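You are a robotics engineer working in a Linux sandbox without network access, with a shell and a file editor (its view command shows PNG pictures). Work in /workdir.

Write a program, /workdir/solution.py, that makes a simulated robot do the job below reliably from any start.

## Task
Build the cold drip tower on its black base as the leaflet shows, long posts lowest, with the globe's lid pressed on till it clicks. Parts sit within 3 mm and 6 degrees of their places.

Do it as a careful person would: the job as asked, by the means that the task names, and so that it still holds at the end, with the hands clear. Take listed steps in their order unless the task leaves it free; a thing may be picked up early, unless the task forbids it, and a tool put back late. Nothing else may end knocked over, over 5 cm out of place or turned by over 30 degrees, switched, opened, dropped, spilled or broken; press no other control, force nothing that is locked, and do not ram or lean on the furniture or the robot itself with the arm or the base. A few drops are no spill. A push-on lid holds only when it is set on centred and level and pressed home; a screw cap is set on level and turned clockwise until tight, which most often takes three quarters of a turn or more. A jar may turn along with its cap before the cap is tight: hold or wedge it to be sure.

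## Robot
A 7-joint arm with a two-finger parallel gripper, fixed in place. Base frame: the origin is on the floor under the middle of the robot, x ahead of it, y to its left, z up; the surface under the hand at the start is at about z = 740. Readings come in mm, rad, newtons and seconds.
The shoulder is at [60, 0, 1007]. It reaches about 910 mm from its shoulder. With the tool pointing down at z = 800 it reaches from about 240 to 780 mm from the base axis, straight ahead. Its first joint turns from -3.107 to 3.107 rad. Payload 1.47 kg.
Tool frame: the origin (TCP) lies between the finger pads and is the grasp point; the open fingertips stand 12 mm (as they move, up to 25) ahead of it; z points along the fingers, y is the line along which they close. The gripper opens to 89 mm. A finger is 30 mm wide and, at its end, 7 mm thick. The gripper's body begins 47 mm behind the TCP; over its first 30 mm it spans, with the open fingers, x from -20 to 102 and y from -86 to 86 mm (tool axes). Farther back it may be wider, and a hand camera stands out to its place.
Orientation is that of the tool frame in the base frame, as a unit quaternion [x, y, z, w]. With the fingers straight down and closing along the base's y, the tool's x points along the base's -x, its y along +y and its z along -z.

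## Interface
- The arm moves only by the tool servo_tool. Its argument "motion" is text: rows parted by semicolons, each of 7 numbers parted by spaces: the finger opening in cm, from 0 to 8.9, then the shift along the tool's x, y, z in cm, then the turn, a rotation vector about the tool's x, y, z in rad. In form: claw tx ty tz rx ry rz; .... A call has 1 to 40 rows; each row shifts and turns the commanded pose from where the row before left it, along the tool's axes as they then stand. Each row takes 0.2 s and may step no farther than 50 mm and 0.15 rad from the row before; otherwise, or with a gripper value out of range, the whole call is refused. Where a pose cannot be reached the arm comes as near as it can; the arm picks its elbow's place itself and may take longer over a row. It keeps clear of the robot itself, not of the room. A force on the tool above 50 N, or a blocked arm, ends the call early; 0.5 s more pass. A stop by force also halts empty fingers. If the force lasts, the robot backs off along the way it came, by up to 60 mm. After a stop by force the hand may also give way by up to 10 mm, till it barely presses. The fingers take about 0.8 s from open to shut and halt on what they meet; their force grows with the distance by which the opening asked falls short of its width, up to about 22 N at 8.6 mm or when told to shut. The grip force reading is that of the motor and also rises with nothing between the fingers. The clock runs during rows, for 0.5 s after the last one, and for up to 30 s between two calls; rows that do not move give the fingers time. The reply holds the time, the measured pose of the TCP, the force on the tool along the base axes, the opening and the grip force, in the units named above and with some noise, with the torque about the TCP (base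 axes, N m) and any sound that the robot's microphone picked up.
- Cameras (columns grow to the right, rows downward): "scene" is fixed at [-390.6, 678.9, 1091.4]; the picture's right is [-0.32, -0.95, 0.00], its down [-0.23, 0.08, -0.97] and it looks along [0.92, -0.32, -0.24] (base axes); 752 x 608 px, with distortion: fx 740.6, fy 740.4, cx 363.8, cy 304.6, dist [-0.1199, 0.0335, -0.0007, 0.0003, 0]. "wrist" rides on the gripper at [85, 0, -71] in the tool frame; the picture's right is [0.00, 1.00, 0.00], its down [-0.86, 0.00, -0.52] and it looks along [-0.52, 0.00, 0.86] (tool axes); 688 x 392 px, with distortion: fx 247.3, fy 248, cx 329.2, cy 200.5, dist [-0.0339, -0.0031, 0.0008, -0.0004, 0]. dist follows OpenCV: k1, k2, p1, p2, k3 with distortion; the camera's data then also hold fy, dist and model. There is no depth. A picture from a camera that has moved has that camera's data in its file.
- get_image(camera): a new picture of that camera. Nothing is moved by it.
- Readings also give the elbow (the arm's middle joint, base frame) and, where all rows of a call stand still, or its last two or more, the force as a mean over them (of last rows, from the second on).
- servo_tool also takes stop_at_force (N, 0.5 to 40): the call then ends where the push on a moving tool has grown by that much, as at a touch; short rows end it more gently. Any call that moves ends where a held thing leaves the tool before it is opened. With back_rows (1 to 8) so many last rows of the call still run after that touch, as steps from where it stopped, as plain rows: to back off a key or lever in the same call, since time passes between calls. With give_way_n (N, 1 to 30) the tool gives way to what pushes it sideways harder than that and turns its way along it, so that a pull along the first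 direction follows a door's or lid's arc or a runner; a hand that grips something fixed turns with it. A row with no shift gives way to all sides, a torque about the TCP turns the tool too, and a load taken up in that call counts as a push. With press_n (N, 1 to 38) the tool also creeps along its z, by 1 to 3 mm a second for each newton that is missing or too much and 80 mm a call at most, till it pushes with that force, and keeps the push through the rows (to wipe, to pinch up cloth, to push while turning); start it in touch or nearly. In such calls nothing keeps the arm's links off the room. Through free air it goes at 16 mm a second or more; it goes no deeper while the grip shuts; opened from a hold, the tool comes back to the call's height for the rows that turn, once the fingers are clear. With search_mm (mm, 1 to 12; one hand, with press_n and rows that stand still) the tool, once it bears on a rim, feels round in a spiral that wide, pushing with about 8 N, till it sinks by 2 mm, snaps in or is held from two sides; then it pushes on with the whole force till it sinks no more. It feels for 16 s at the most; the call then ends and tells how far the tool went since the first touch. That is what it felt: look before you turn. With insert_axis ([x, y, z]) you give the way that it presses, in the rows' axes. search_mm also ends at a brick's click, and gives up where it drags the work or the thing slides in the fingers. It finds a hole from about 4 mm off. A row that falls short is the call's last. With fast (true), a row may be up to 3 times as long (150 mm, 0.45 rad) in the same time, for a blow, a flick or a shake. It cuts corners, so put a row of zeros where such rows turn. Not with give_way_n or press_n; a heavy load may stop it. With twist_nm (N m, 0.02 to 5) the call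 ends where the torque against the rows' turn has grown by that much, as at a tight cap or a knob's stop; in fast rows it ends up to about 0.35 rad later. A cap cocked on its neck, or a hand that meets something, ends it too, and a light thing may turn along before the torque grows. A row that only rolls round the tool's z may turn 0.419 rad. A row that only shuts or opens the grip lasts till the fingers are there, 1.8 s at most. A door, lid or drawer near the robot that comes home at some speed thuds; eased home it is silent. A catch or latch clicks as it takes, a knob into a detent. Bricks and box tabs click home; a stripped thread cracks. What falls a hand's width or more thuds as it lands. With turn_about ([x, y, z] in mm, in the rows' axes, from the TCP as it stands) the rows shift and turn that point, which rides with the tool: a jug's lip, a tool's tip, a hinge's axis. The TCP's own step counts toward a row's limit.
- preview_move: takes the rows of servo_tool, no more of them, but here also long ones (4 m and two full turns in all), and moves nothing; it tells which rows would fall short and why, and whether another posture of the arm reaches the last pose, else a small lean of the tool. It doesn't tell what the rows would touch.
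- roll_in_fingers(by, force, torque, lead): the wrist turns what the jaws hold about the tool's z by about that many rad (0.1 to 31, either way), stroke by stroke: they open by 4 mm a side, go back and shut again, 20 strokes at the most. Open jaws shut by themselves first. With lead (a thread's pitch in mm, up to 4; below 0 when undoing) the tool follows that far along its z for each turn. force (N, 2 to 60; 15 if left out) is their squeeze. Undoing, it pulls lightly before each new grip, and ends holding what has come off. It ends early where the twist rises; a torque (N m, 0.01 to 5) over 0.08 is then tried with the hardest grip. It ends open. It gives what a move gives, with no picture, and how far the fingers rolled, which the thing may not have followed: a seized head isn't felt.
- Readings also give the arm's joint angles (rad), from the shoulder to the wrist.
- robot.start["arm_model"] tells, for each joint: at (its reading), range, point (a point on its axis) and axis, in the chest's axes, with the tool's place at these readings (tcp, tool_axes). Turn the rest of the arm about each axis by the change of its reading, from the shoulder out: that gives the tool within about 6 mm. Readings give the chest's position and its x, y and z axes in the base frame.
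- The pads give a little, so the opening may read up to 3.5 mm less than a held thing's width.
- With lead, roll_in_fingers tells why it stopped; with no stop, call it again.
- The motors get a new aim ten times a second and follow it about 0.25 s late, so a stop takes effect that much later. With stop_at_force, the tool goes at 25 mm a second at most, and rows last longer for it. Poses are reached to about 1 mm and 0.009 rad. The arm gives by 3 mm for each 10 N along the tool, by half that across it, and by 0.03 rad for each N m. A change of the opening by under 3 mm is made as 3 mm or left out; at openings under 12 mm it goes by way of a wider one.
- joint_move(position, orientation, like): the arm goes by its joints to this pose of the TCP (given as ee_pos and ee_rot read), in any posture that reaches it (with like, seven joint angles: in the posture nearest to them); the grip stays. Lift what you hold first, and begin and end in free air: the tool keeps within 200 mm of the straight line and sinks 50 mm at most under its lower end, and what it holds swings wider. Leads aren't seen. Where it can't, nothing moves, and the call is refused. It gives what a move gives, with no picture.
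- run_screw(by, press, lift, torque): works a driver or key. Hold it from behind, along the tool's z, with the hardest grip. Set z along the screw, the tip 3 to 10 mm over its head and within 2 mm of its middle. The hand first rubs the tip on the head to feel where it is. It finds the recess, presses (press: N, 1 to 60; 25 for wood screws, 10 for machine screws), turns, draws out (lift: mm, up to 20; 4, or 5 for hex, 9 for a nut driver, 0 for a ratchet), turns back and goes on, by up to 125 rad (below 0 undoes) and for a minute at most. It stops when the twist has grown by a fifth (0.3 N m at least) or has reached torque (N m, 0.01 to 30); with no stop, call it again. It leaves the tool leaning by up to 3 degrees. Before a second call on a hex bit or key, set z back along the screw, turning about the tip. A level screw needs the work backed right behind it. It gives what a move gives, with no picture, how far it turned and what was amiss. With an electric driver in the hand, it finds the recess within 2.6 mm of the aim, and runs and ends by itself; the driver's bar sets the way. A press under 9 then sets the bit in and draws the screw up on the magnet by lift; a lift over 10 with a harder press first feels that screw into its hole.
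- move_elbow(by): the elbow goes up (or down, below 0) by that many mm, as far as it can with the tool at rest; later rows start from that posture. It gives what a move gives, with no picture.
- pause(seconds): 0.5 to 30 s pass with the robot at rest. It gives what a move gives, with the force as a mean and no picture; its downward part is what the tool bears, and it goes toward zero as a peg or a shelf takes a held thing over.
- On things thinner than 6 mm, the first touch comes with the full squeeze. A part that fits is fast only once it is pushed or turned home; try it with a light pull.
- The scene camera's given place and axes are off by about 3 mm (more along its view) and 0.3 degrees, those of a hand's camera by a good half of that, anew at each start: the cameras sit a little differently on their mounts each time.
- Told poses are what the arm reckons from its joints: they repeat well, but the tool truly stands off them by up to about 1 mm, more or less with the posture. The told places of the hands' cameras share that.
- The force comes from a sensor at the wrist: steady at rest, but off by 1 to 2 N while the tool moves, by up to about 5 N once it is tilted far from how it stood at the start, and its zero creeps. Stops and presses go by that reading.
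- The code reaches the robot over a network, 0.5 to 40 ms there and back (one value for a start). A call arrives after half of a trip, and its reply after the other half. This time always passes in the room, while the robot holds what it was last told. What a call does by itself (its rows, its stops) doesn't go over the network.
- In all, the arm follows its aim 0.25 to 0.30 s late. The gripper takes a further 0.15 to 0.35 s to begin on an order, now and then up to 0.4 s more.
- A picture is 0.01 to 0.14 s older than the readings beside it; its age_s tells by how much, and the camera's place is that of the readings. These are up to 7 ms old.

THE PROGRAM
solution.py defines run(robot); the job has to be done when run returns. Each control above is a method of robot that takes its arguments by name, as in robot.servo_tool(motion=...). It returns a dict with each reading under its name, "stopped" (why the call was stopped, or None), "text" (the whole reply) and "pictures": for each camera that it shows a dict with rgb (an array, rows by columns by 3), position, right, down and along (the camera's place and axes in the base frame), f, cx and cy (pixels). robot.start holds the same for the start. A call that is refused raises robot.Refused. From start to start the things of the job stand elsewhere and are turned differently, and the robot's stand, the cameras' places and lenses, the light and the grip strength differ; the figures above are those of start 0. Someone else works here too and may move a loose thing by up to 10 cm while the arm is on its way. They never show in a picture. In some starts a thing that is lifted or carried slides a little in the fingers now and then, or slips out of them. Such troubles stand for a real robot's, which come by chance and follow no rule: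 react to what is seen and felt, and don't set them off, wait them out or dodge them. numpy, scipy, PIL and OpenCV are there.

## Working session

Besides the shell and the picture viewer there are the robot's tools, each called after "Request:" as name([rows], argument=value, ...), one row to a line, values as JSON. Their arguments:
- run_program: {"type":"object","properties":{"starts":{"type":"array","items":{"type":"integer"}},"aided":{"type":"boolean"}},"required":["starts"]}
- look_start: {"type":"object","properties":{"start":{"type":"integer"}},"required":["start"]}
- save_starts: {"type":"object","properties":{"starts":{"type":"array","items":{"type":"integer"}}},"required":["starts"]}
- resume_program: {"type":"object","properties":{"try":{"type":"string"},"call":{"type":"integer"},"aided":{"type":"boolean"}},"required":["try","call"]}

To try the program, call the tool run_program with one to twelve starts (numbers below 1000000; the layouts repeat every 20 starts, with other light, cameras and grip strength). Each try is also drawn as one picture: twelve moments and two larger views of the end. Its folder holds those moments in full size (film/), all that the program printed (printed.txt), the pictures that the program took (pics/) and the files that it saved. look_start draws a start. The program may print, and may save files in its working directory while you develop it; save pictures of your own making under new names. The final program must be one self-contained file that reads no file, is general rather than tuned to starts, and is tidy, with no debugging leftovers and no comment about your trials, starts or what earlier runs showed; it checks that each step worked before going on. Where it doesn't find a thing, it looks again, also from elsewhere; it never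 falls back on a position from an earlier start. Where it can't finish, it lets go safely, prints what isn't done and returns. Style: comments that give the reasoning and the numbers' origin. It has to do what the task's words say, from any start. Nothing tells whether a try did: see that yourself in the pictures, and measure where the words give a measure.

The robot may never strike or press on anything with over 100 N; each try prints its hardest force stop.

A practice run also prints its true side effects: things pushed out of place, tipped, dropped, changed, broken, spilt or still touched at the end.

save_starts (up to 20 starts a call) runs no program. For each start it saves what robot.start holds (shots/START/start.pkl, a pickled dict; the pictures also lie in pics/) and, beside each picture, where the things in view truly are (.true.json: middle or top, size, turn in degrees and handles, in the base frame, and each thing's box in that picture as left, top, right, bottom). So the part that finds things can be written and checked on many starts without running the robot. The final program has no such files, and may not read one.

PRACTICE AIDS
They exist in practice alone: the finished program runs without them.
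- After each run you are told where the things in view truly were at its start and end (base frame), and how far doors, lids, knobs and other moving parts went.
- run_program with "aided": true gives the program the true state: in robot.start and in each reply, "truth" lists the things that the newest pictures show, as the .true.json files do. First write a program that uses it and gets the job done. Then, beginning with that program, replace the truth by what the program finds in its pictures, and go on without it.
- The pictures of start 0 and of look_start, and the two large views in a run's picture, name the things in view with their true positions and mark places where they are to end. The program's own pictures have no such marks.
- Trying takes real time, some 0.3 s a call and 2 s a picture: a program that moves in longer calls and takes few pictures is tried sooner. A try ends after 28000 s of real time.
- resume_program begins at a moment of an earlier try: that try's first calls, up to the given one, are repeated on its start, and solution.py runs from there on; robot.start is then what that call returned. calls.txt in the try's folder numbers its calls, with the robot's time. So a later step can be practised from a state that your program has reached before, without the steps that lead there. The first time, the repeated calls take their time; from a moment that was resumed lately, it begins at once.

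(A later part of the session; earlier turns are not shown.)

```bash
cd /workdir; cat src/40_plan.py src/45_order.py
```

```text
# ------------------------------------------------------------------------------------------- planning

DOWN = np.diag([1.0, -1.0, -1.0])   # the tool pointing down with its camera on the +x side
CAMERA_PLACE = np.array([85.0, 0.0, -71.0])                                      # in tool axes, from the task
CAMERA_AXES = np.array([[0, 1, 0], [-0.857, 0, -0.515], [-0.515, 0, 0.857]]).T   # right, down, along


def to_polar(tcp, tool):
    """A pose as seen from the shoulder's axis: distance, bearing, height, the tool's lean (about the outward
    and the sideways direction; below 0 about the latter points it outward) and its twist (0: camera outward)."""
    bearing = np.arctan2(tcp[1], tcp[0] - SHOULDER[0])
    local = turn_z(-bearing) @ tool @ DOWN
    lean = turn_between(UP, local[:, 2])
    twist = turn(-lean) @ local
    return np.array([flat_gap(tcp, SHOULDER), bearing, tcp[2], lean[0], lean[1], np.arctan2(twist[1, 0], twist[0, 0])])


def from_polar(polar):
    polar = np.asarray(polar, float)
    tcp = SHOULDER * [1, 1, 0] + polar[..., :1] * level(polar[..., 1]) + polar[..., 2:3] * UP
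    return tcp, turn_z(polar[..., 1]) @ turn(polar[..., 3:6] * [1, 1, 0]) @ turn_z(polar[..., 5]) @ DOWN


def dot(a, b):
    return np.sum(a * b, -1, keepdims=True)


def posture(tcp, tool):
    """How the arm stands at each pose with its elbow up: elbow, wrist, flange, and a strain that is 0 in
    comfort and 1 at a limit. The lengths are those of the arm's model: upper arm 297.7, forearm 351.2 with its
    axis 12.75 degrees off the line to the wrist, then 76 across and 247 along the tool."""
    along = tool[..., 2]
    flange = tcp - 247 * along
    outward = unit(np.cross(along, np.cross(UP, flange - SHOULDER)))
    across = outward
    for _ in range(4):
        wrist = flange - 76 * across
        span = np.linalg.norm(wrist - SHOULDER, axis=-1, keepdims=True)
        line = (wrist - SHOULDER) / span
        above = unit(UP - line * line[..., 2:])
        cosine = np.clip((297.7 ** 2 + span ** 2 - 351.2 ** 2) / (2 * 297.7 * span), -1, 1)
        elbow = SHOULDER + 297.7 * (cosine * line + np.sqrt(1 - cosine ** 2) * above)
        forearm = unit(wrist - elbow)
        forearm = np.cos(0.2225) * forearm + np.sin(0.2225) * np.cross(np.cross(above, line), forearm)
        bend = forearm - along * dot(forearm, along)
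        across = unit(bend + 0.05 * outward)
    roll = np.arctan2(dot(np.cross(across, tool[..., 0]), along), dot(across, tool[..., 0]))
    strains = [ramp(span, 590, 645), ramp(span, 265, 195),                    # stretched out, folded up
               ramp(np.linalg.norm(bend, axis=-1, keepdims=True), 0.45, 0.16),   # the wrist straight, where it flips
               ramp(dot(forearm, along), -0.3, -0.75),                        # the wrist bent back on the forearm
               ramp(dot(across, outward), 0.2, -0.5),                         # the forearm rolled over
               ramp(np.abs(roll), 1.7, 2.65)]                                 # the last joint ends at 3.05
    return elbow, wrist, flange, np.max(strains, 0)[..., 0]


@functools.lru_cache(maxsize=None)
def hand_points(opening):
    """Points on the hand, how far the hand may stand out between them and past its rough model, and the
    numbers of a few of them, one in each 25 mm cube, that serve for a first rough test."""
    blocks = hand_blocks(opening)
    fine = [index < 8 and index % 4 < 2 for index in range(len(blocks))]
    skins = [block_skin(corners, 5 if near else 10) for corners, near in zip(blocks, fine)]
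    points = np.concatenate(skins)
    _, few, cubes = np.unique(points // 25, axis=0, return_index=True, return_inverse=True)
    return points, np.repeat(np.where(fine, 0.0, 2.5), [len(skin) for skin in skins]), few, cubes.ravel()


def room(points, slack, things, bench=True):
    """For each row of points, the least distance to the things and to the bench, less the points' slack."""
    least = (points[..., 2] - BENCH - slack).min(-1) if bench else np.full(points.shape[:-2], 99.0)
    for thing in things:
        least = np.minimum(least, (thing.distance(points) - slack).min(-1))
    return least


def hand_room(tcp, tool, opening, things, bench=True):
    """The same for the hand at each of the poses; it is exact up to 25 mm."""
    points, slack, few, cubes = hand_points(round(2 * opening) / 2)
    least = (tcp[:, 2:] + tool[:, 2] @ points.T - BENCH - slack).min(1) if bench else np.full(len(tcp), 99.0)
    rough = tcp[:, None] + points[few] @ tool.transpose(0, 2, 1)
    for thing in things:
        close = thing.distance(rough) < 60
        poses, near = close.any(1), close.any(0)[cubes]
        if poses.any():
            placed = tcp[poses, None] + points[near] @ tool[poses].transpose(0, 2, 1)
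            least[poses] = np.minimum(least[poses], room(placed, slack[near], [thing], bench=False))
    return least


def arm_room(tcp, tool, things):
    """The same for the forearm and wrist, taken as 110 and 92 mm thick; the elbow strays a little from the top."""
    elbow, wrist, flange, _ = posture(tcp, tool)
    spine = np.concatenate([np.linspace(elbow, wrist, 14, axis=1), np.linspace(wrist, flange, 4, axis=1),
                            np.linspace(flange, tcp - 170 * tool[..., 2], 4, axis=1)], 1)
    return room(spine, np.r_[np.full(14, 55.0), np.full(8, 46.0)], things)


# How each kind is held: the height on it where the pads' middle goes, its width there, how far the fingertips
# reach past that, and how far it is lifted and lowered in a straight line to clear its seat.
HOLDS = {
    'carafe': (65, 43.6, 8, 25), 'long post': (80, 18, 12, 25), 'short post': (56, 18, 12, 25),
    'plate': (6.5, 53.7, 5, 35), 'cylinder': (62, 53.7, 10, 40), 'disc': (31, 11.7, 4.5, 55),
    'spreader': (11.5, 55.8, 4.5, 20), 'globe': (87, 47.3, 8, 35), 'lid': (12.5, 51.7, 5.5, 20),
    'rod': (90, 18, 5.5, 92),
}
# How far over its seat a part's foot enters what it goes into, and at what height it bears if it misses.
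SEATS = {
    'carafe': (6, 6), 'long post': (12, 10.5), 'short post': (11, 10.5), 'plate': (23, 23), 'cylinder': (28, 14),
    'disc': (43, 43), 'spreader': (6, 6), 'upper plate': (12, 12), 'globe': (21, 11), 'lid': (6, 6), 'rod': (79, 79),
}
BACK_OFF = 55.0   # the hand comes and goes along its own axis over this distance


class Stance:
    """A pose of the hand on a thing, the opening that it comes and goes with, and how awkward that is."""

    def __init__(self, tcp, tool, opening, cost):
        self.tcp, self.tool, self.opening, self.cost = tcp, tool, opening, cost


def grasp_on(thing, pitch, spin=0.0):
    """The hand's pose, in the thing's own axes, that pinches it across its axis, pitched about the line between
    the pads and spun about that axis."""
    height, width, bite, _ = HOLDS[thing.kind]
    tool = turn_z(spin) @ turn([0, -pitch, 0]) @ DOWN
    # A plate is too wide for the hand, so one finger goes into its hole. The flat pad meets the hole's wall
    # with its corners, 17 mm from the middle, and the other pad meets the rim at 71.
    pinch = height * UP + (44 * level(spin + np.pi / 2) if thing.kind == 'plate' else 0)
    # Pitched fingers take the thing nearer their lower corner, which keeps that corner off what lies beneath.
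    tcp = pinch - tool @ [-8 * np.sin(pitch), 0, fingertip(width) - bite]
    if thing.tilt > 1 and width < 20:
        # A slim thing that lies on the bench is taken with the other corner, which stays 2 mm over the bench.
        under = np.sign(tool[0, 2]) * np.array([1.0, 0, 0])
        corners = tcp + np.array([[-15, 0, fingertip(width)], [15, 0, fingertip(width)]]) @ tool.T
        tcp = tcp - under * max((corners @ under).max() - (width / 2 - 2), 0)
    return tcp, tool


def best_stance(thing, grasp, others, placing=False):
    """The best way for the hand to stand on a thing with this grasp, or None. The grasp may be spun freely about
    the thing's axis, but on a plate only by thirds, since its holes have to meet the posts."""
    _, width, _, rise = HOLDS[thing.kind]
    spins = np.radians(np.arange(0, 360, 120 if thing.kind == 'plate' else 10))
    if thing.tilt > 0.1 and thing.kind != 'plate':   # one of the spins has the pads side by side and level
        spins += np.arctan2(thing.axes[2, 1], thing.axes[2, 0])
    spun = thing.axes @ turn_z(spins)
    tcp, tool = thing.foot + spun @ grasp[0], spun @ grasp[1]
    strain = np.max([posture(place, tool)[3] for place in (tcp, tcp - BACK_OFF * tool[..., 2], tcp + rise * UP)], 0)
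    keep = (strain < 1) & (hand_room(tcp, tool, width, []) > (-3 if placing else 0.8))
    if not keep.any():
        return None
    tcp, tool, strain = tcp[keep], tool[keep], strain[keep]
    back, above = tcp - BACK_OFF * tool[..., 2], tcp + rise * UP
    twist = np.array([to_polar(*pose)[5] for pose in zip(tcp, tool)])
    links = np.minimum(arm_room(tcp, tool, others), arm_room(back, tool, others))
    cost = (3 * strain ** 2 + 0.15 * twist ** 2 + 1.5 * np.arccos(np.clip(-tool[:, 2, 2], -1, 1)) ** 2
            + np.where(links > 0, 4 * ramp(links, 30, 0) ** 2, np.inf))
    shut = np.minimum(hand_room(tcp, tool, width, others, bench=False), hand_room(above, tool, width, others))
    # Inside the cylinder the fingers, whose model is a little stout, have room for 2.5 mm a side and no more.
    inside = placing and thing.kind == 'disc' and thing.foot[2] > BENCH + 50
    best = None
    for gap in (2.5,) if inside else (2.5, 6.0) if placing else (4.0, 7.0, 10.0):
        opening = min(width + 2 * gap, 88)
        clear = np.min([shut] + [hand_room(tcp + share * (back - tcp), tool, opening, others, bench=False)
                                 for share in (0, 0.25, 0.5, 1)], 0)
        total = cost + np.where(clear > (-2 if inside else 0.5), 3 * ramp(clear, 8, -2) ** 2, np.inf) + 1.0 / gap
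        i = np.argmin(total)
        if np.isfinite(total[i]) and (best is None or total[i] < best.cost):
            best = Stance(tcp[i], tool[i], opening, total[i])
    return best


def plan_move(thing, goal, others):
    """The stance for picking a thing up that serves best also at its goal, or None."""
    best, least = None, np.inf
    itself, width = Thing(thing.kind, (0, 0, 0)), HOLDS[thing.kind][1]
    for degrees in sorted(range(-96, 97, 8), key=abs):
        pitch = np.radians(degrees)
        if 2.5 * pitch ** 2 + 1.5 * max(abs(pitch) - thing.tilt, 0) ** 2 > least:   # the leans alone cost this much
            break
        # A plate is best pinched half way between two of its small holes, where the posts' pins come through.
        for off in np.radians(np.arange(-60, 60, 12)) if thing.kind == 'plate' else [0]:
            grasp = grasp_on(thing, pitch, off - np.radians(30) * (thing.kind == 'plate'))
            if hand_room(grasp[0][None], grasp[1][None], width + 2, [itself], bench=False) < -0.3:
                continue
            pick = best_stance(thing, grasp, others)
            place = pick and best_stance(goal, grasp, others, placing=True)
            cost = pick.cost + place.cost + pitch ** 2 + off ** 2 if place else np.inf
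            if cost < least:
                best, least = pick, cost
    if best:
        best.cost = least
    return best


def lying_on(thing, others):
    """Those of the others that lifting the thing would take along."""
    skin = thing.place(thing.shape.skin(6))
    swept = skin + np.arange(5, HOLDS[thing.kind][3], 5)[:, None, None] * UP
    return [other for other in others if other.middle[2] > thing.middle[2] and other.distance(swept).min() < -3]


def polar_path(corners):
    """Poses along straight lines in polar terms, a row of the servo apart at most."""
    steps = [corners[0][None]]
    for a, b in zip(corners[:-1], corners[1:]):
        change = np.abs(b - a)
        length = np.linalg.norm([change[0], change[2], change[1] * max(a[0], b[0])])
        count = int(max(length / 36, (np.linalg.norm(change[3:5]) + change[5] + change[1]) / 0.13)) + 1
        steps.append(np.linspace(a, b, count + 1)[1:])
    return from_polar(np.concatenate(steps))


def plan_path(start, end, opening, load, things, floor):
    """A path between two polar poses: the lowest one from the floor up that is in reach and leaves 25 mm round the
    hand, the arm and the load (points in tool axes), or near its ends about as much as there is at those ends."""

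    def raised(polar, height, ease):
        """A pose over this one; where that is out of reach it is drawn in, and its lean is eased."""
        polar = polar.copy()
        polar[2] = max(polar[2], height)
        polar[3:5] *= ease
        while polar[0] > 300 and np.linalg.norm(posture(*from_polar(polar))[1] - SHOULDER) > 625:
            polar[0] -= 10
        return polar

    best, least = None, np.inf
    lowest = max(min(start[2], end[2]), floor)
    for height in [lowest, *np.arange(max(start[2], end[2], floor), 1240, 35)]:
        for ease in (1.0, 0.4) if np.abs([start[3:5], end[3:5]]).max() > 0.2 else (1.0,):
            tcp, tool = polar_path([start, raised(start, height, 1), raised(start, height, ease),
                                    raised(end, height, ease), raised(end, height, 1), end])
            clear = np.minimum(hand_room(tcp, tool, opening, things), arm_room(tcp, tool, things))
            if len(load):
                clear = np.minimum(clear, room(tcp[:, None] + load @ tool.transpose(0, 2, 1), 0, things))
            from_ends = [np.maximum(clear[i], 0) - 1 + 0.2 * np.linalg.norm(tcp - tcp[i], axis=1) for i in (0, -1)]
            wanted = np.minimum(25, np.min(from_ends, 0))
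            strain = posture(tcp, tool)[3]
            flaw = np.max(wanted - clear, initial=0) + 15 * (strain[1:-1] >= 1).any()
            if flaw + (height - lowest) / 100 < least:
                best, least = (tcp, tool), flaw + (height - lowest) / 100
            if flaw == 0:
                return best
    return best


def looking_at(point, eye, twist=0.0):
    """The tool's pose with its camera at eye and the point a little above the picture's middle, where the
    fingers do not cover it. The camera is on the hand's outer side, or so much twisted away from there."""
    sight = unit(point - eye)
    right = turn_z(twist) @ unit(np.cross(eye - SHOULDER, UP))
    right = unit(right - sight * (right @ sight))
    along = turn(-0.25 * right) @ sight
    tool = Rotation.from_matrix(np.c_[right, np.cross(along, right), along] @ CAMERA_AXES.T).as_matrix()
    return eye - tool @ CAMERA_PLACE, tool


def viewpoints(point, distance, count, opening, things):
    """Poses of the hand that show a point from so many different sides."""
    bearing = np.arctan2(point[1], point[0] - SHOULDER[0])
    sights = unit(np.array([np.tan(slant) * level(bearing + side) + UP for slant in (0.3, 0.6, 0.85)
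                            for side in np.radians(np.arange(0, 360, 30))]))
    eyes = np.concatenate([point + scale * distance * sights for scale in (1, 1.25, 1.6)])
    sights = np.tile(sights, (3, 1))
    tcp, tool = (np.array(column) for column in zip(*[looking_at(point, eye) for eye in eyes]))
    clear = np.minimum(hand_room(tcp, tool, opening, things), arm_room(tcp, tool, things))
    blockers = [thing for thing in things if thing.distance(point) > 10]
    covered = np.array([hidden(point[None], eye, blockers)[0] for eye in eyes])
    strain = posture(tcp, tool)[3]
    # The fingertips stay above the height of the loose parts, as one of those may not be where it was seen.
    usable = (strain < 0.9) & (clear > 25) & (tcp[:, 2] > BENCH + 145)
    far = np.linalg.norm(eyes - point, axis=1) / distance
    worth = np.where(usable, -0.3 * strain - 0.5 * covered - 0.4 * far, -np.inf)
    chosen = []
    while len(chosen) < count and np.isfinite(worth).any():
        apart = np.min([np.linalg.norm(sights - sights[i], axis=1) for i in chosen], 0) if chosen else 1 - sights[:, 2]
        chosen.append(np.argmax(worth + np.minimum(apart, 0.9)))
        worth[chosen[-1]] = -np.inf
    return [(tcp[i], tool[i]) for i in chosen]


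# ------------------------------------------------------------------------------------ the order of work

# The leaflet's steps: the kind of part, the step whose part gives its place, and its foot's height over that one's.
STEPS = ([('base', None, 0), ('carafe', 0, 16)] + [('long post', 0, 16)] * 3
         + [('plate', 0, 112), ('cylinder', 5, -16), ('disc', 6, 31), ('spreader', 6, 68)] + [('short post', 5, 12)] * 3
         + [('plate', 5, 82), ('globe', 12, -9), ('lid', 13, 90), ('rod', 14, -61)])
AWKWARD = 5.0   # a move's cost at which it comes near the arm's limits or within a few mm of other things


def goal_on(tower):
    """Where the next part belongs, going by the tower as it stands."""
    kind, step, height = STEPS[len(tower)]
    foot = tower[step].foot + height * UP
    if kind.endswith('post'):
        foot += tower[step].axes @ POST_PLACES[sum(thing.kind == kind for thing in tower)]
    return Thing(kind, foot, turn_z(tower[step].yaw))


def cost_of(stance):
    return stance.cost if stance else np.inf


class Scene:
    """What is known to stand where, and what to move next."""

    def __init__(self):
        self.furniture, self.loose, self.tower = [], [], []
        self.bare = np.zeros((0, 4))   # points of the bench, each with the radius of bare wood round it
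        self.set_aside = []            # the kinds that have been set aside, once for each time
        self.foreseen = False          # whether all steps to come have been thought through for these places

    def things(self, *but):
        return without(self.furniture + self.loose + self.tower, *but)

    def next_move(self):
        """The part to move next, the stance to take it in (None if there is none) and its place aside, if any.
        A part that is in the way, or that the growing tower would put out of reach, is set aside in good time."""
        tower, loose, due = list(self.tower), list(self.loose), None
        while len(tower) < len(STEPS) and not (due and self.foreseen):
            goal = goal_on(tower)
            # The near posts stand in the way of the far ones; the far plate is best taken while the tower is low.
            parts = sorted((thing for thing in loose if thing.kind == goal.kind),
                           key=lambda thing: flat_gap(thing.foot, SHOULDER), reverse=goal.kind == 'plate')
            thing, stance = parts[0] if parts else None, None
            for part in parts:
                others = without(self.furniture + loose + tower, part)
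                trial = None if lying_on(part, loose) else plan_move(part, goal, others)
                if cost_of(trial) < cost_of(stance):
                    thing, stance = part, trial
                if cost_of(stance) < AWKWARD:
                    break
            if thing and cost_of(stance) > AWKWARD:
                remedy = self.remedy(thing, goal, cost_of(stance), loose, tower)
                if remedy:
                    return remedy
            if not due and not stance:
                return thing, None, None
            due = due or (thing, stance, None)
            loose = without(loose, thing)
            tower.append(goal)
        self.foreseen = True
        return due

    def remedy(self, thing, goal, cost, loose, tower):
        """A move aside that makes this thing's move to its goal clearly easier, or None."""
        for rider in lying_on(thing, loose):
            return self.move_aside(rider, AWKWARD)
        near = [other for other in without(loose, thing) if flat_gap(other.middle, thing.middle) < other.span + 110]
        for other in sorted(near, key=lambda other: flat_gap(other.middle, thing.middle))[:2]:
            others = without(self.furniture + loose + tower, thing, other)
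            if cost_of(plan_move(thing, goal, others)) < min(cost - 1.5, AWKWARD):
                move = self.move_aside(other, AWKWARD)
                if move:
                    return move
        return self.move_aside(thing, min(cost - 1.5, AWKWARD + 3))

    def move_aside(self, thing, bound):
        """The easiest move of a part to a place from which its move to the tower costs less than the bound."""
        if self.set_aside.count(thing.kind) >= 3 or lying_on(thing, self.loose):
            return None
        others, best, least = self.things(thing), None, np.inf
        for place, later in self.places_aside(thing):
            useful = later < bound and flat_gap(place.foot, thing.foot) > 30
            stance = plan_move(thing, place, others) if useful else None
            if cost_of(stance) + later < least:
                best, least = (thing, stance, place), stance.cost + later
        return best

    def places_aside(self, thing):
        """Places where a part can wait, each with the cost of taking it from there to the tower, the least first."""
        others = self.things(thing)
        if thing.kind in ('globe', 'cylinder'):   # they hardly stand on their spouts, which is what the rack is for
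            holes = [rack.place(hole) for rack in others if rack.kind == 'rack' for hole in RACK_HOLES]
            feet = [hole - SEATS[thing.kind][0] * UP for hole in holes
                    if all(flat_gap(hole, other.middle) > 45 for other in without(self.loose, thing))]
        else:
            feet = self.bare_spots(thing.shape, others) if thing.kind != 'rod' else []   # it does not stand at all
        tower = list(self.tower)
        while thing.kind in [kind for kind, _, _ in STEPS[len(tower) + 1:]]:
            tower.append(goal_on(tower))
        done = [kind for kind, _, _ in STEPS[:len(tower)]]
        then = self.furniture + tower + [other for other in without(self.loose, thing) if other.kind not in done]
        places = [Thing(thing.kind, foot, turn_z(thing.yaw + spin)) for foot in feet
                  for spin in ((0, 0.7, 1.4) if thing.kind == 'plate' else (0,))]
        costs = [cost_of(plan_move(place, goal_on(tower), then)) for place in places]
        return sorted(zip(places, costs), key=lambda pair: pair[1])

    def bare_spots(self, shape, others, most=5):
        """Separate spots of bare bench for this shape, with room for the hand and in easy reach."""
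        radius = shape.radius
        spots = self.bare[self.bare[:, 3] > radius + 15, :3]
        clear = room(spots[:, None] + shape.skin(max(radius / 2, 15)), 0, others, bench=False)
        from_tower = np.linalg.norm(spots - self.tower[0].foot, axis=1) - radius
        reach = np.linalg.norm((spots - SHOULDER)[:, :2], axis=1)
        worth = np.minimum(clear, 55) - np.abs(from_tower - 220) / 3 - np.abs(reach - 470) / 3
        worth[(clear < 25) | (from_tower < 120)] = -np.inf
        chosen = []
        while len(chosen) < most and np.isfinite(worth).any():
            chosen.append(spots[np.argmax(worth)])
            worth[np.linalg.norm(spots - chosen[-1], axis=1) < 70] = -np.inf
        return chosen
```

```bash
cd /workdir; cat src/50_arm.py; sed -n 1,300p src/60_job.py
```

```text
# -------------------------------------------------------------------------------------------- the arm

SHORT = 'the arm fell short'


class Arm:
    """Moves the hand by poses in the base frame, and takes the pictures."""

    def __init__(self, robot):
        self.robot = robot
        self.read(robot.start)
        self.aim = (self.tcp, self.tool)   # the pose that the robot holds as commanded
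        self.opening = min(self.reply['width'], 89.0)
        self.camera = Camera()
        self.clicks = 0                    # how many the microphone has picked up

    def read(self, reply):
        self.reply = reply
        self.tcp = np.array(reply['ee_pos'], float)
        self.tool = Rotation.from_quat(reply['ee_rot']).as_matrix()
        self.width = float(reply['width'])

    def polar(self):
        """The commanded pose in polar terms. The twist is counted the way round that the last joint took."""
        polar = to_polar(*self.aim)
        roll = self.reply['joint angles'][6]
        polar[5] = wrap(polar[5] + roll) - roll
        return polar

    def servo(self, poses, rest=0, **options):
        """Runs through the poses, one row each, and rests for some rows. Gives the reason if it was stopped."""
        poses = list(poses)
        poses += [poses[-1] if poses else self.aim] * rest
        for first in range(0, len(poses), 40):
            rows = []
            for tcp, tool in poses[first:first + 40]:
                shift = (tcp - self.aim[0]) @ self.aim[1]
                spin = Rotation.from_matrix(self.aim[1].T @ tool).as_rotvec()
                rows.append(' '.join('%.5f' % value for value in (self.opening / 10, *shift / 10, *spin)))
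                self.aim = (tcp, tool)
            try:
                self.read(self.robot.servo_tool(motion='; '.join(rows), **options))
            except self.robot.Refused as refusal:
                self.aim = (self.tcp, self.tool)
                return str(refusal)
            self.clicks += any(sound in str(self.reply.get('heard')) for sound in ('snap', 'click'))
            if self.reply['stopped'] or np.linalg.norm(self.tcp - self.aim[0]) > 8:
                self.aim = (self.tcp, self.tool)
                return self.reply['stopped'] or SHORT
        # Rows are relative, so the commanded pose is only reckoned. The joints move in steps of about 1 mm at
        # the tool; taking over half of what is read keeps the reckoning true without chasing those steps.
        if rest:
            lag = Rotation.from_matrix(self.aim[1].T @ self.tool).as_rotvec()
            self.aim = ((self.aim[0] + self.tcp) / 2, self.aim[1] @ turn(lag / 2))
        return None

    def line(self, tcp, tool=None, step=30.0, rest=1, **options):
        """A straight move in steps of so many mm."""
        start, axes = self.aim
        spin = Rotation.from_matrix(axes.T @ (axes if tool is None else tool)).as_rotvec()
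        count = int(max(np.linalg.norm(tcp - start) / step, np.linalg.norm(spin) / 0.13)) + 1
        shares = np.arange(1, count + 1) / count
        poses = [(start + share * (tcp - start), axes @ turn(share * spin)) for share in shares]
        return self.servo(poses, rest, **options)

    def trim(self, tcp, tool, within=0.45):
        """Steps on until the pose that is read, not only the commanded one, is the wanted one."""
        for _ in range(3):
            spin = Rotation.from_matrix(tool @ self.tool.T).as_rotvec()
            if np.linalg.norm((tcp - self.tcp) * [1, 1, 0.3]) < within and np.linalg.norm(spin) < 0.006:
                return
            self.line(self.aim[0] + tcp - self.tcp, turn(spin) @ self.aim[1])

    def raise_elbow(self):
        """All clearances are reckoned with the elbow up, but the arm may start with it, or let it drift, aside."""
        if self.reply['elbow'][2] < posture(self.tcp, self.tool)[0][2] - 30:
            try:
                self.read(self.robot.move_elbow(by=300))
            except self.robot.Refused:
                return
            self.aim = (self.tcp, self.tool)

    def grip(self, opening):
        self.opening = float(np.clip(opening, 0, 89))
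        self.servo([], rest=2)

    def view(self):
        picture = self.robot.get_image(camera='wrist')['pictures']['wrist']
        return View(picture, self.camera, (self.tcp, self.tool, self.width))


# -------------------------------------------------------------------------------------------- the job

# Where a part is tried when it bears on a rim, along the hand's x and y. The tightest seats leave about 0.7 mm
# a side, which a honeycomb of 1.1 mm covers. The pads fix a part along y but not along x, so x is searched farther.
HOPS = np.array(sorted((1.1 * np.array([i + j % 2 / 2, 0.866 * j, 0]) for i in range(-4, 5) for j in range(-2, 3)),
                       key=lambda hop: np.hypot(hop[0], 1.5 * hop[1]))[:23])
SEEN, SURE = 0.22, 0.42   # a part scores 0.35 to 0.8 where it is, and under 0.15 where there is nothing


class Job(Scene):
    def __init__(self, robot):
        super().__init__()
        self.arm = Arm(robot)
        self.held = None       # the thing in the hand
        self.grasp = None      # the hand's pose in that thing's axes
        self.leaned = False    # whether it was taken leaning or lying, so that its weight may swing it
        self.misses = 0        # how often it has failed to go in with this grasp
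        self.setbacks = 0      # since the tower last grew
        self.lost_at = None    # where a part was last known to be before it went missing
        self.dropped = False   # whether parts may lie in ways in which they were not laid out
        self.searches = 0
        self.clicked = False

    # ---- moving about

    def note_grasp(self):
        self.grasp = (self.arm.tcp - self.held.foot) @ self.held.axes, self.held.axes.T @ self.arm.tool

    def expect(self, stopped, doing):
        """Checks that a move ran to its end and that the hand still has what it had."""
        arm, thing = self.arm, self.held
        if thing:
            thing.axes = arm.tool @ self.grasp[1].T
            thing.foot = arm.tcp - thing.axes @ self.grasp[0]
            # The thinnest thing that the fingers can be left with is the rod's 6 mm shaft.
            if arm.width < 2.5 or 'left the tool' in str(stopped):
                self.held, self.lost_at, self.dropped = None, np.r_[thing.foot[:2], BENCH + 20], True
                raise Trouble(f'the {thing.kind} slipped out of the fingers while {doing}')
        if stopped:
            raise Trouble(f'while {doing}: {stopped}')

    def travel(self, tcp, tool, opening=None, exact=True):
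        """Goes round all that is known. The empty hand also stays over the height of the loose parts, since
        someone may have moved one of them."""
        arm = self.arm
        arm.raise_elbow()
        load = (self.held.shape.skin(8) - self.grasp[0]) @ self.grasp[1] if self.held else []
        if opening is not None and abs(opening - arm.opening) > 2:
            arm.opening = opening
        places, tools = plan_path(arm.polar(), to_polar(tcp, tool), max(arm.width, arm.opening), load,
                                  self.things(), 0 if self.held else BENCH + 135)
        stopped = arm.servo(zip(places[1:], tools[1:]), rest=2)
        self.expect(stopped if exact or stopped != SHORT else None, 'on the way')

    def view_from(self, tcp, tool):
        """A picture from this pose, or from as near to it as the arm gets."""
        self.travel(tcp, tool, opening=89, exact=False)
        return self.arm.view()

    def look_round(self, point, distance, count):
        return [self.view_from(*pose) for pose in viewpoints(point, distance, count, 89, self.things())]

    def look_from(self, bearing, stops):
        """Pictures of the bench from high up, at stops given as distance, degrees off the bearing and lean.
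        With the hand so near, the first joint may stand 1 rad past the bearing, so that is kept under 1.6."""
        height = max([1080] + [thing.foot[2] + thing.shape.height + 60 for thing in self.tower])
        polars = [[distance, np.clip(bearing + np.radians(side), -1.6, 1.6), height, 0, lean, 0]
                  for distance, side, lean in stops]
        return [self.view_from(*from_polar(polar)) for polar in polars]

    def sweep(self, bearing):
        """A near and a far row of pictures that span the arm's share of the bench."""
        return self.look_from(bearing, [(350, side, -0.3) for side in (-30, 0, 30)]
                              + [(570, side, -0.5) for side in (38, 19, 0, -19, -36)])

    # ---- finding the parts

    def find_base(self):
        """The base's bearing from the shoulder."""
        bearing, views = np.clip(self.arm.polar()[1], -0.9, 0.9), []
        grid = bench_map(SHOULDER, 760)
        for sides in ((20, 0, -20), (-50, 50)):
            views += self.look_from(bearing, [(420, side, -0.45) for side in sides])
            found = find_parts(['base'], views, grid, find_bench(views, grid), [])
            if found and (found[0].score > SURE or len(views) > 3):
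                return to_polar(found[0].foot, DOWN)[1]
        raise Trouble('the base is not to be seen')

    def survey(self):
        """Finds the bench and all that stands on it, and measures how the wrist camera sits."""
        arm = self.arm
        self.expect(arm.line(np.r_[arm.tcp[:2], max(arm.tcp[2], 1050)]), 'rising')
        self.bearing = self.find_base()
        views = self.sweep(self.bearing)
        arm.camera.wood = np.median([view.wood for view in views], 0)
        self.grid = bench_map(SHOULDER + 480 * level(self.bearing), 680)
        self.bench = find_bench(views, self.grid)
        self.furniture = find_leaflets(views, self.grid, self.bench)
        for leaflet in self.furniture:   # its pictures of the parts are not parts
            under = (self.grid - leaflet.foot) @ turn_z(leaflet.yaw)
            self.bench &= (np.abs(under[..., 0]) > 230) | (under[..., 1] < 0)
        wood = self.bench & (round_mean(vote(views, 'wood', self.grid), 8) > 0.6)
        self.bare = np.dstack([self.grid, CELL * ndimage.distance_transform_edt(wood)])[::4, ::4].reshape(-1, 4)
        racks = find_rack(views, self.grid, self.bench)
        self.furniture += racks
        flats = find_parts(['base', 'plate', 'plate'], views, self.grid, self.bench, self.furniture)
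        if not flats or flats[0].kind != 'base':
            raise Trouble('the base is not to be seen')

        # The camera's error on its mount turns with the hand while the base stays put, so views of the base
        # with the hand twisted three ways tell the two apart.
        over = to_polar(flats[0].foot + 200 * UP, DOWN)
        twisted = [self.view_from(*from_polar([min(over[0], 620), over[1], over[2], 0, 0, twist]))
                   for twist in (1.9, 0, -1.9)]
        fit([(thing, freedom(3, 0, 0, 0.05)) for thing in flats], views + twisted, flats, (5, 3, 3),
            mount=freedom(1.2, 2.5, 0.003, 0.003))
        for rack in racks:
            fit([(rack, freedom(3, 0, 0, 0.03))], views + twisted, flats)
        self.tower, self.loose = flats[:1], flats[1:]
        self.take_stock(views, self.grid, self.bench)
        for thing in [thing for thing in self.loose if thing.score < SURE or thing.tilt > 0.1]:
            if thing in self.loose:
                self.look_again(thing.middle, thing)

    def missing(self):
        kinds = [kind for kind, _, _ in STEPS]
        for thing in self.tower + self.loose + [self.held] * bool(self.held):
            kinds.remove(thing.kind)
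        return kinds

    def take_stock(self, views, grid, allowed, floor=0.0):
        """Looks in these views for all parts whose place is not known, on the bench or so high over it."""
        for thing in find_parts(self.missing(), views, grid, allowed, self.things(), self.dropped, floor):
            thing.views, self.foreseen = views, False
            self.loose.append(thing)
            self.log('found', thing, score=thing.score, view=views[-1])
            if thing.kind in ('rod', 'long post', 'short post') and thing.tilt < 0.1 and 3 < thing.foot[2] - BENCH < 12:
                stand = Thing(thing.kind.split()[-1] + ' stand', np.r_[thing.foot[:2], BENCH])
                self.furniture = [other for other in self.furniture
                                  if other.kind != stand.kind or flat_gap(other.foot, stand.foot) > 20] + [stand]

    def gone(self, views):
        """The loose things that these views show not to be where they were."""
        things = []
        for thing in self.loose:
            marks = thing.place(thing.shape.skin(12))
            marks = marks[(marks - thing.foot) @ thing.axis >= thing.shape.bare]
            clear = [view for view in views if np.linalg.norm(view.pose()[0] - thing.middle) < 420
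                     and (view.shows(marks) & ~hidden(marks, view.pose()[0], self.things(thing))).mean() > 0.75]
            if clear and likeness(thing, clear, self.things()) < 0.12:
                things.append(thing)
        return things

    def look_again(self, point, *doubtful):
        """Takes stock anew round a point, out to twice as far as someone may have moved a thing."""
        views = self.look_round(point, 260, 4)
        self.loose = without(self.loose, *doubtful, *self.gone(views))
        grid = bench_map(point, 200)
        cells = np.rint((grid - self.grid[0, 0])[..., :2] / CELL).astype(int).clip(0, len(self.grid) - 1)
        self.take_stock(views, grid, self.bench[cells[..., 0], cells[..., 1]])

    def search_tower(self):
        """A dropped part may have hit the tower, fallen into its seat, or stayed on the base or a plate."""
        views = self.look_round(self.tower[-1].middle, 230, 3)
        goal = goal_on(self.tower)
        if goal.kind in self.missing() and presence(goal, views, self.things()) > (SEEN + SURE) / 2:
            self.tower.append(goal)
        for flat in [thing for thing in self.tower if thing.shape.keyed]:
            grid = bench_map(flat.foot, 100)
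            top = flat.foot[2] + flat.shape.height - BENCH
            self.take_stock(views, grid, np.linalg.norm((grid - flat.foot)[..., :2], axis=-1) < flat.shape.radius, top)
        if len(self.tower) > 1:
            self.check_tower(views)

    def search(self):
        """Looks for missing parts: where one was lost, under glass that leans on something, then all over."""
        if self.lost_at is not None:
            point, self.lost_at = self.lost_at, None
            self.look_again(point)
            return self.search_tower() if self.dropped else None
        for thing in self.loose:
            move = 0.1 < thing.tilt < 0.8 and thing.shape.stuff == 'glass' and self.move_aside(thing, AWKWARD)
            if move:
                self.lost_at = thing.middle
                return self.carry_out(*move)
        self.searches += 1
        views = self.sweep(self.bearing + 0.16 * (-1) ** self.searches)
        self.loose = without(self.loose, *self.gone(views))
        self.take_stock(views, self.grid, self.bench)

    # ---- picking up

    def pick(self, thing, stance):
        arm = self.arm
        _, width, _, rise = HOLDS[thing.kind]
        grasp = (stance.tcp - thing.foot) @ thing.axes, thing.axes.T @ stance.tool
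        back = -BACK_OFF * stance.tool[:, 2]
        self.travel(stance.tcp + back, stance.tool, stance.opening)

        # A last look measures the thing from close by, and shows if someone has moved it or a neighbour.
        view = arm.view()
        if thing.tilt > 0.1:
            fit([(thing, freedom(1, 1, 0.02, 0.02))], thing.views + [view], self.things(), (3, 3))
        else:
            fit([(thing, freedom(2, 0, 0, 0.02 * (thing.kind == 'plate')))], [view], self.things(), (5, 3))
        there = presence(thing, [view], self.things())
        self.log('seen', thing, there=there, view=view)
        # One picture can mislead, so it is not asked again and again; the hand will feel if it is there.
        moved = [thing] * bool(there < SEEN and self.setbacks < 4)
        if not self.setbacks:
            moved += [other for other in without(self.gone([view]), thing) if flat_gap(other.foot, thing.foot) < 250]
        if moved:
            self.look_again(moved[0].middle, moved[0])
            raise Trouble(f'the {moved[0].kind} was not where it had been seen')

        tcp, tool = thing.place(grasp[0]), thing.axes @ grasp[1]
        self.expect(arm.line(tcp + 0.8 * back, tool, rest=0), 'reaching for it')
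        stopped = arm.line(tcp, tool, step=8, stop_at_force=6)
        if not stopped:
            arm.trim(tcp, tool, within=0.9)
            arm.grip(0)
        if stopped or abs(arm.width - width + 1) > 3:   # the pads give by up to 3.5 mm
            felt = 'the hand met something' if stopped else f'the fingers shut to {arm.width:.0f} mm'
            self.let_go(stance.opening)
            self.look_again(thing.middle, thing)
            raise Trouble(f'{felt} at the {thing.kind}')

        # The pads have brought the thing to the middle between them, and its axis into their plane.
        across = arm.tool[:, 1]
        thing.foot += across * ((arm.tcp - thing.place(grasp[0])) @ across)
        if thing.kind != 'plate':
            thing.axes = turn(turn_between(thing.axis, unit(thing.axis - across * (thing.axis @ across)))) @ thing.axes
            thing.foot -= across * ((thing.foot - arm.tcp) @ across)
        self.loose.remove(thing)
        self.held, self.misses, self.leaned, low = thing, 0, thing.tilt > 0.1, arm.aim[0]
        self.note_grasp()
        self.log('gripped', thing)
        self.expect(arm.line(low + rise * UP, step=10), 'lifting it')
        slid = self.check_hold(arm.view())
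        if slid > 6:   # what is left of the grip cannot be trusted, so it goes back where it was
            arm.line(low, step=2, stop_at_force=3)
            self.expect(None, 'setting it back')
            self.let_go(stance.opening)
            self.look_again(thing.middle)
            raise Trouble(f'the {thing.kind} slid {slid:.0f} mm in the fingers')

    def let_go(self, opening):
        self.arm.grip(opening)
        self.held = None
        self.expect(self.arm.line(self.arm.aim[0] - BACK_OFF * self.arm.tool[:, 2], step=12), 'backing off')

    def check_hold(self, view):
        """Sees how far the held thing has slid down between the pads, and takes that over. The picture tells
        a swing to about a degree only, so it is asked for that only if there is reason to expect one."""
        arm, thing = self.arm, self.held
        across = arm.tool[:, 1]
        down = unit(across * across[2] - UP)
        pinch = thing.foot + thing.axis * HOLDS[thing.kind][0]

        def moved(slide, swing):
            spin = turn(swing * across)
            return Thing(thing.kind, pinch + spin @ (thing.foot - pinch) + slide * down, spin @ thing.axes)

        def worth(slide, swing):
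            # Round things behind it can mimic a swung part, so until it has missed its seat a swing needs strong proof.
            doubt = 0.006 * abs(slide) + 0.15 * abs(swing) + 0.17 * (abs(swing) > 0.06 and not self.misses)
            return (presence(moved(slide, swing), [view], self.things()) + 0.03) * (1 - doubt)

        slides = np.arange(-10, 46 if thing.kind.endswith('post') else 25, 2.0)
        swings = np.radians(np.arange(-60, 61, 3)) if self.misses or self.leaned else []
        poses = [(slide, 0.0) for slide in slides] + [(0.0, swing) for swing in swings]
        slide, swing = max(poses, key=lambda pose: worth(*pose))
        trial = moved(slide * (abs(slide) > 2), swing)
        if len(swings):
            motions = [np.r_[1.5 * down, 0, 0, 0], np.r_[np.cross(across, down), 0, 0, 0],
                       0.04 * np.r_[np.cross(across, trial.middle - pinch), across]]
            fit([(trial, np.array(motions).T)], [view], self.things(), (4, 3))
        if thing.kind == 'plate':
            fit([(trial, freedom(yaw=0.02))], [view], self.things(), (4, 3))
        self.log('hold', thing, slide=slide, swing=np.degrees(swing), there=worth(slide, swing), view=view, trial=trial)
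        thing.foot, thing.axes = trial.foot, trial.axes
        self.note_grasp()
        return slide

    # ---- setting down

    def measure_tower(self, views, parts):
        """Shifts the whole tower by what the views show of the topmost base or plate among these parts of it."""
        disc = [thing for thing in parts if thing.kind in ('base', 'plate')][-1]
        trial, others = disc.copy(), self.things(disc) + [self.held] * bool(self.held)
        support = fit([(trial, freedom(2, 0, 0, 0.01))], views, others, (5, 3))[0]
        self.log('tower', disc, support=support, moved=trial.foot - disc.foot, view=views[-1], trial=trial)
        if support < 0.25:   # the base is a loose thing too, which someone may have moved
            grid = bench_map(disc.foot, 140)
            found = disc.kind == 'base' and find_parts(['base'], views, grid, np.ones(grid.shape[:2], bool), self.loose)
            if not found or found[0].score < SURE:
                return
            trial = Thing('base', found[0].foot, turn_z(disc.yaw + wrap(found[0].yaw - disc.yaw, 2 * np.pi / 3)))
        spin, pivot = trial.axes @ disc.axes.T, disc.foot
        for thing in self.tower:
```

```bash
cd /workdir; sed -n 301,530p src/60_job.py; cat dev/drops.py dev/dropper.py dev/mk.sh dev/final.sh
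```

```text
            thing.foot, thing.axes = trial.foot + spin @ (thing.foot - pivot), spin @ thing.axes
        if flat_gap(trial.foot, pivot) > 10:
            raise Trouble('the base has been moved')

    def lower(self, tcp, tool, start, force=3.0):
        """Lowers the held thing by touch from so high over a pose, and gives the height at which it bears.
        The arm stops 0.3 s late and the pads slide at about 10 N, so it goes slowly where a touch is likely."""
        arm = self.arm
        if start is not None:
            if arm.aim[0][2] < tcp[2] + start - 1:
                self.expect(arm.line(np.r_[arm.aim[0][:2], tcp[2] + start], step=5, rest=0), 'raising it')
            self.expect(arm.line(tcp + start * UP, tool, step=5), 'lining it up')
            arm.trim(tcp + start * UP, tool)
        heights = [arm.aim[0][2] - tcp[2]]
        while heights[-1] > -11:
            heights.append(heights[-1] - (4 if 20 < heights[-1] < heights[0] - 10 else 1.5))
        poses = [(np.r_[arm.aim[0][:2], tcp[2] + height], arm.aim[1]) for height in heights[1:]]
        stopped = arm.servo(poses, rest=1, stop_at_force=force)
        self.expect(None, 'setting it down')
        self.log('touch', self.held, left=arm.tcp - tcp)
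        if not stopped:
            self.expect(arm.line(tcp + heights[0] * UP, step=5), 'raising it')
            raise Trouble(f'there was nothing under the {self.held.kind} where it was to stand')
        return arm.tcp[2] - tcp[2]

    def seat(self, tcp, tool, entry, rim):
        """Feels the held thing into its seat. Where it bears on the rim it hops to the next spot, since dragging
        would swing it in the fingers. It is in when it gets clearly lower than the rim. As it may have slid
        unseen, it is also in at a spot that lets it lower than another by about the rim's height.
        The first attempt gives up early and is strict, since a second look at the part may explain the miss."""
        hops = (HOPS if self.misses else HOPS[:7]) @ turn_z(np.arctan2(tool[1, 1], tool[0, 1]) + np.pi / 2).T
        highs, start = [], entry + 5
        for hop in hops:
            highs.append(self.lower(tcp + hop, tool, start))
            start = highs[-1] + (rim + 2 if rim < 16 else 3)   # clear of a low rim even if it is in already
            if min(highs) < rim - 3 or np.ptp(highs) > max(rim - 3, 4.5):
                best = np.argmin(highs)
                high = highs[-1] if highs[-1] < highs[best] + 1.5 else self.lower(tcp + hops[best], tool, highs[-1] + 3)
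                if high > 2.5:   # in, but rubbing
                    high = self.lower(tcp, tool, None, force=6)
                if high < (12 if self.misses else 4.5):
                    return
                break
        free = np.r_[self.arm.aim[0][:2], tcp[2] + max(highs) + entry + 8]
        self.expect(self.arm.line(free, step=5), 'lifting it off')
        raise Trouble(f'the {self.held.kind} did not go into its place')

    def put(self, place):
        """Sets the held thing down at a place aside, or without one on the tower, and checks that it stays."""
        arm, thing = self.arm, self.held
        goal = place or goal_on(self.tower)
        stance = best_stance(goal, self.grasp, self.things(), placing=True)
        if stance is None:
            raise Trouble(f'there is no room for the hand to set the {thing.kind} down')
        self.travel(stance.tcp + (HOLDS[thing.kind][3] + 8) * UP, stance.tool)
        view = arm.view()
        view.centre_on_fingers(arm.tcp, arm.tool, arm.width)
        self.check_hold(view)
        if not place:
            self.measure_tower([view], self.tower)
            goal = goal_on(self.tower)

        # The pose nearest to the planned one that has the thing upright, and a plate's holes over the posts.
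        axes = stance.tool @ self.grasp[1].T
        axes = turn(turn_between(axes[:, 2], UP)) @ axes
        if thing.kind == 'plate':
            axes = turn_z(wrap(goal.yaw - np.arctan2(axes[1, 0], axes[0, 0]), 2 * np.pi / 3)) @ axes
        seat = 'upper plate' if thing.kind == 'plate' and self.tower[-1].kind == 'short post' else thing.kind
        entry, rim = SEATS[seat] if goal.foot[2] > BENCH + 1 else (3, 11)
        self.seat(goal.foot + axes @ self.grasp[0], axes @ self.grasp[1], entry, rim)
        self.let_go(stance.opening)

        thing.foot, thing.axes = goal.foot, axes
        if place:
            self.set_aside.append(thing.kind)
            self.loose.append(thing)
            self.foreseen = False
        else:
            self.tower.append(thing)
            self.check_top()

    def judge_top(self, views):
        """How well the views speak for the newest part in its seat, and the pose near there that they show
        clearly better, if there is one."""
        top = self.tower[-1]
        trial, others = top.copy(), self.things(top)
        if top.kind == 'rod':   # lying across the lid it would have its knob in much the same place
            find_shaft(trial, views, np.radians(np.arange(40, 101, 2)))
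        fit([(trial, freedom(3, 5, 0.1, 0.03))], views, others)
        seated, astray = (presence(thing, views, others) for thing in (top, trial))
        self.log('checked', top, seated=seated, astray=astray, view=views[-1], trial=trial)
        off = np.linalg.norm(trial.middle - top.middle) + trial.tilt * top.span > 5
        return seated, trial if off and astray > max(1.3 * seated, SEEN) else None

    def check_top(self):
        """Measures how the newest part sits in its seat's play, and looks more closely if it may not be in it."""
        top, view = self.tower[-1], self.arm.view()
        faint, trial = top.shape.stuff in ('glass', 'steel'), top.copy()
        fit([(trial, freedom(0.5 if faint else 1, 0, 0, 0.01 * top.shape.keyed))], [view], self.things(top), (4, 3))
        self.tower[-1] = trial
        seated, astray = self.judge_top([view])
        if astray or seated < (0.33 if faint else 0.45):
            self.tower[-1] = top
            self.check_tower()

    def check_tower(self, views=None):
        """Looks at the tower from three sides. A newest part that is not in its seat counts as loose again."""
        top = self.tower[-1]
        views = views or self.look_round(top.middle, 230, 3)
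        self.measure_tower(views, self.tower[:-1])
        seated, astray = self.judge_top(views)
        if seated > SEEN and not astray:
            return
        self.tower.pop()
        self.dropped = True
        if astray:
            astray.views = views
            self.loose.append(astray)
        else:
            self.lost_at = np.r_[top.foot[:2], BENCH + 20]
        raise Trouble(f'the {top.kind} is not in its seat')

    def press_lid(self):
        """Presses the lid home with the shut fingertips; the pads alone would slide on it."""
        arm, lid = self.arm, self.tower[-1]
        top = lid.foot + lid.shape.height * UP
        spot = to_polar(top, DOWN)
        for lean in np.radians([0, 8, 16, 24, 32]):
            tool = from_polar([*spot[:3], 0, -lean, 0])[1]
            tcp = top - tool @ [-15 * (lean > 0), 0, fingertip(0)]   # a leaning finger touches with its corner
            if posture(tcp + 25 * UP, tool)[3] < 0.7:
                break
        self.travel(tcp + 25 * UP, tool)
        arm.grip(0)
        for force in (16, 24, 32):   # push fits take up to 30 N
            arm.line(tcp + 5 * UP, tool, step=10)
            arm.line(tcp - 14 * UP, tool, step=2, stop_at_force=force)
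            self.log('press', lid, left=arm.tcp - tcp)
            arm.line(tcp + 25 * UP, tool, step=10)
            if arm.clicks:
                lid.foot[2] -= 1
                self.clicked = True
                return
        self.check_tower()
        raise Trouble('the lid did not click')

    # ---- the whole

    def carry_out(self, thing, stance, place):
        self.log('plan', thing, cost=stance.cost, polar=to_polar(stance.tcp, stance.tool), opening=stance.opening, aside=place and place.foot)
        self.pick(thing, stance)
        self.arm.clicks = 0
        self.put(place)

    def put_aside(self):
        """Frees the hand by standing what it holds at the best place that this grasp allows."""
        for place, _ in self.places_aside(self.held):
            if best_stance(place, self.grasp, self.things(), placing=True):
                return self.put(place)
        raise Trouble(f'there is no place to set the {self.held.kind} aside')

    def work_on(self):
        """Does the next piece of the job, from whatever state the last one has left."""
        due = STEPS[len(self.tower)][0]
        if self.held:
            # After two misses a fresh grasp is more promising than a third try, unless that has failed too.
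            self.misses += 1
            return self.put(None) if self.held.kind == due and self.misses % 2 else self.put_aside()
        if self.tower[-1].kind == 'lid' and not self.clicked:
            return self.press_lid()
        known = any(thing.kind == due for thing in self.loose)
        if self.missing() and (self.lost_at is not None or self.searches < (2 if known else 6)):
            return self.search()
        if not known:
            raise Trouble(f'no {due} is to be seen')
        thing, stance, place = self.next_move()
        if stance is None:
            near = [other for other in self.loose if flat_gap(other.middle, thing.middle) < 120]
            self.look_again(thing.middle, *near)
            raise Trouble(f'there is no way to take the {due}')
        return self.carry_out(thing, stance, place)

    def build(self):
        highest = 0
        while len(self.tower) < len(STEPS) and self.setbacks < 9:
            try:
                if self.tower:
                    self.work_on()
                else:
                    self.survey()
                if len(self.tower) > highest:
                    highest, self.setbacks = len(self.tower), 0
            except Trouble as trouble:
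                print('Setback:', trouble)
                self.setbacks += 1

    def finish(self):
        """Leaves the hand empty and well over everything."""
        arm = self.arm
        if self.held:
            try:
                self.put_aside()
            except Trouble:
                if self.held:   # whatever lies under it takes it, so that it does not fall
                    arm.line(np.r_[arm.aim[0][:2], BENCH], step=4, stop_at_force=4)
                    self.let_go(min(arm.width + 12, 89))
        self.travel(*from_polar([340, arm.polar()[1], 1170, 0, -0.3, 0]), exact=False)

    def log(self, *args, **kwargs):
        pass


def run(robot):
    job = Job(robot)
    job.build()
    try:
        job.finish()
    except Trouble as trouble:
        print('The hand could not be drawn back:', trouble)
    left = [kind for kind, _, _ in STEPS[max(len(job.tower), 1):]]
    if left:
        print('Not done. Not on the tower:', ', '.join(left) + ('.' if job.clicked else '. The lid has not clicked.'))
    else:
        print('The tower is built.')
# the look-again after each drop, as offline cases
from rec import *
import glob,re,os
def cases(pattern):
    for run in sorted(glob.glob('/workdir/runs/'+pattern)):
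        if not os.path.exists(run+'/rec.pkl'): continue
        run=run.split('/')[-1]; L=open('/workdir/runs/%s/log.txt'%run).read()
        kinds=re.findall(r'Setback: the (.*) slipped out',L)
        if not kinds: continue
        R,P,C=load(run)
        ends=[]; last=0
        for l in L.splitlines():
            t=l.split()
            if t and t[0].isdigit(): last=int(t[0])
            if 'slipped out' in l: ends.append(last)
        for kind,n in zip(kinds,ends):
            r=[r for r in R if r['pic']<=n][-1]
            ks=[k for k in sorted(P) if k>n][:7]
            views=[view_of(P,k,r['offset'],r['wood']) for k in ks]
            known=[Thing(*t) for t in r['things']]
            hand=[o for m,_,_,o in C if m>n and 'ee_pos' in o][0]
            tr=[t for v in views for t in (v.truth['things'] if isinstance(v.truth,dict) else v.truth or []) if NAMES.get(t['name'])==kind and not any(k.kind==kind and np.linalg.norm(k.middle-t['centre'])<8 for k in known)]
            yield run,kind,ks,views,known,np.r_[hand['ee_pos'][:2],760],(tr[-1] if tr else None)
if __name__=='__main__':
    import time
    for run,kind,ks,views,known,point,t in cases(sys.argv[1]):
        if len(sys.argv)>2 and not re.search(sys.argv[2],kind): continue
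        grid=bench_map(point,200); t0=time.time()
        f=find_parts([kind],views[:4],grid,np.ones(grid.shape[:2],bool),known,True)
        print(run,ks[0],kind,'true',t and (t['centre'],t['tilt']),'moved %.0f'%flat_gap(point,t['centre']) if t else '','|',*['%.2f err %s tilt %.0f'%(x.score,(x.middle-(t['centre'] if t else 0)).round(),np.degrees(x.tilt)) for x in f],'%.0fs'%(time.time()-t0),flush=True)


# ======== practice harness: lets go of parts mid-carry to exercise the recovery
_P={'carafe':.3,'long post':.12,'short post':.15,'plate':.4,'cylinder':.4,'disc':.4,'spreader':.5,'globe':.4,'lid':.5,'rod':.5}
_rng=np.random.default_rng(); _done=set()
_travel=Job.travel
def _tr(job,tcp,tool,*a,**k):
    key=(len(job.tower),)
    if job.held and key not in _done:
        _done.add(key)
        if _rng.random()<_P[job.held.kind]:
            spy=job.arm.robot; real=spy.servo_tool
            def servo(motion,**o):
                rows=[r.split() for r in motion.split(';')]
                n=int(_rng.integers(0,max(len(rows)-5,1))); rows=rows[:n+5]
                for r in rows[n:]: r[0]='%.3f'%min(job.arm.width/10+0.8,8.9)
                del spy.servo_tool
                out=dict(real(motion='; '.join(' '.join(r) for r in rows),**o)); out['stopped']='the held thing left the tool (harness)'
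                _w('DROP %s at row %d tcp %s'%(job.held.kind,n,out['ee_pos'])); return out
            spy.servo_tool=servo
    return _travel(job,tcp,tool,*a,**k)
Job.travel=_tr
#!/bin/sh
cd /workdir; cat src/[0-9]*.py > dev/sol.py; cat dev/sol.py dev/debug.py > solution.py; python3 -c "import ast;ast.parse(open('solution.py').read())"
#!/bin/sh
cd /workdir; python3 - <<'PY'
import glob,re,ast
s=''.join(open(f).read() for f in sorted(glob.glob('src/[0-9]*.py')))
s=s.replace("\n    def log(self, *args, **kwargs):\n        pass\n","")
s=''.join(l for l in s.splitlines(True) if not l.lstrip().startswith('self.log('))
assert 'self.log' not in s and 'truth' not in s.replace('feel the truth','')
ast.parse(s); open('solution.py','w').write(s); print(len(s.splitlines()),'lines')
PY
```

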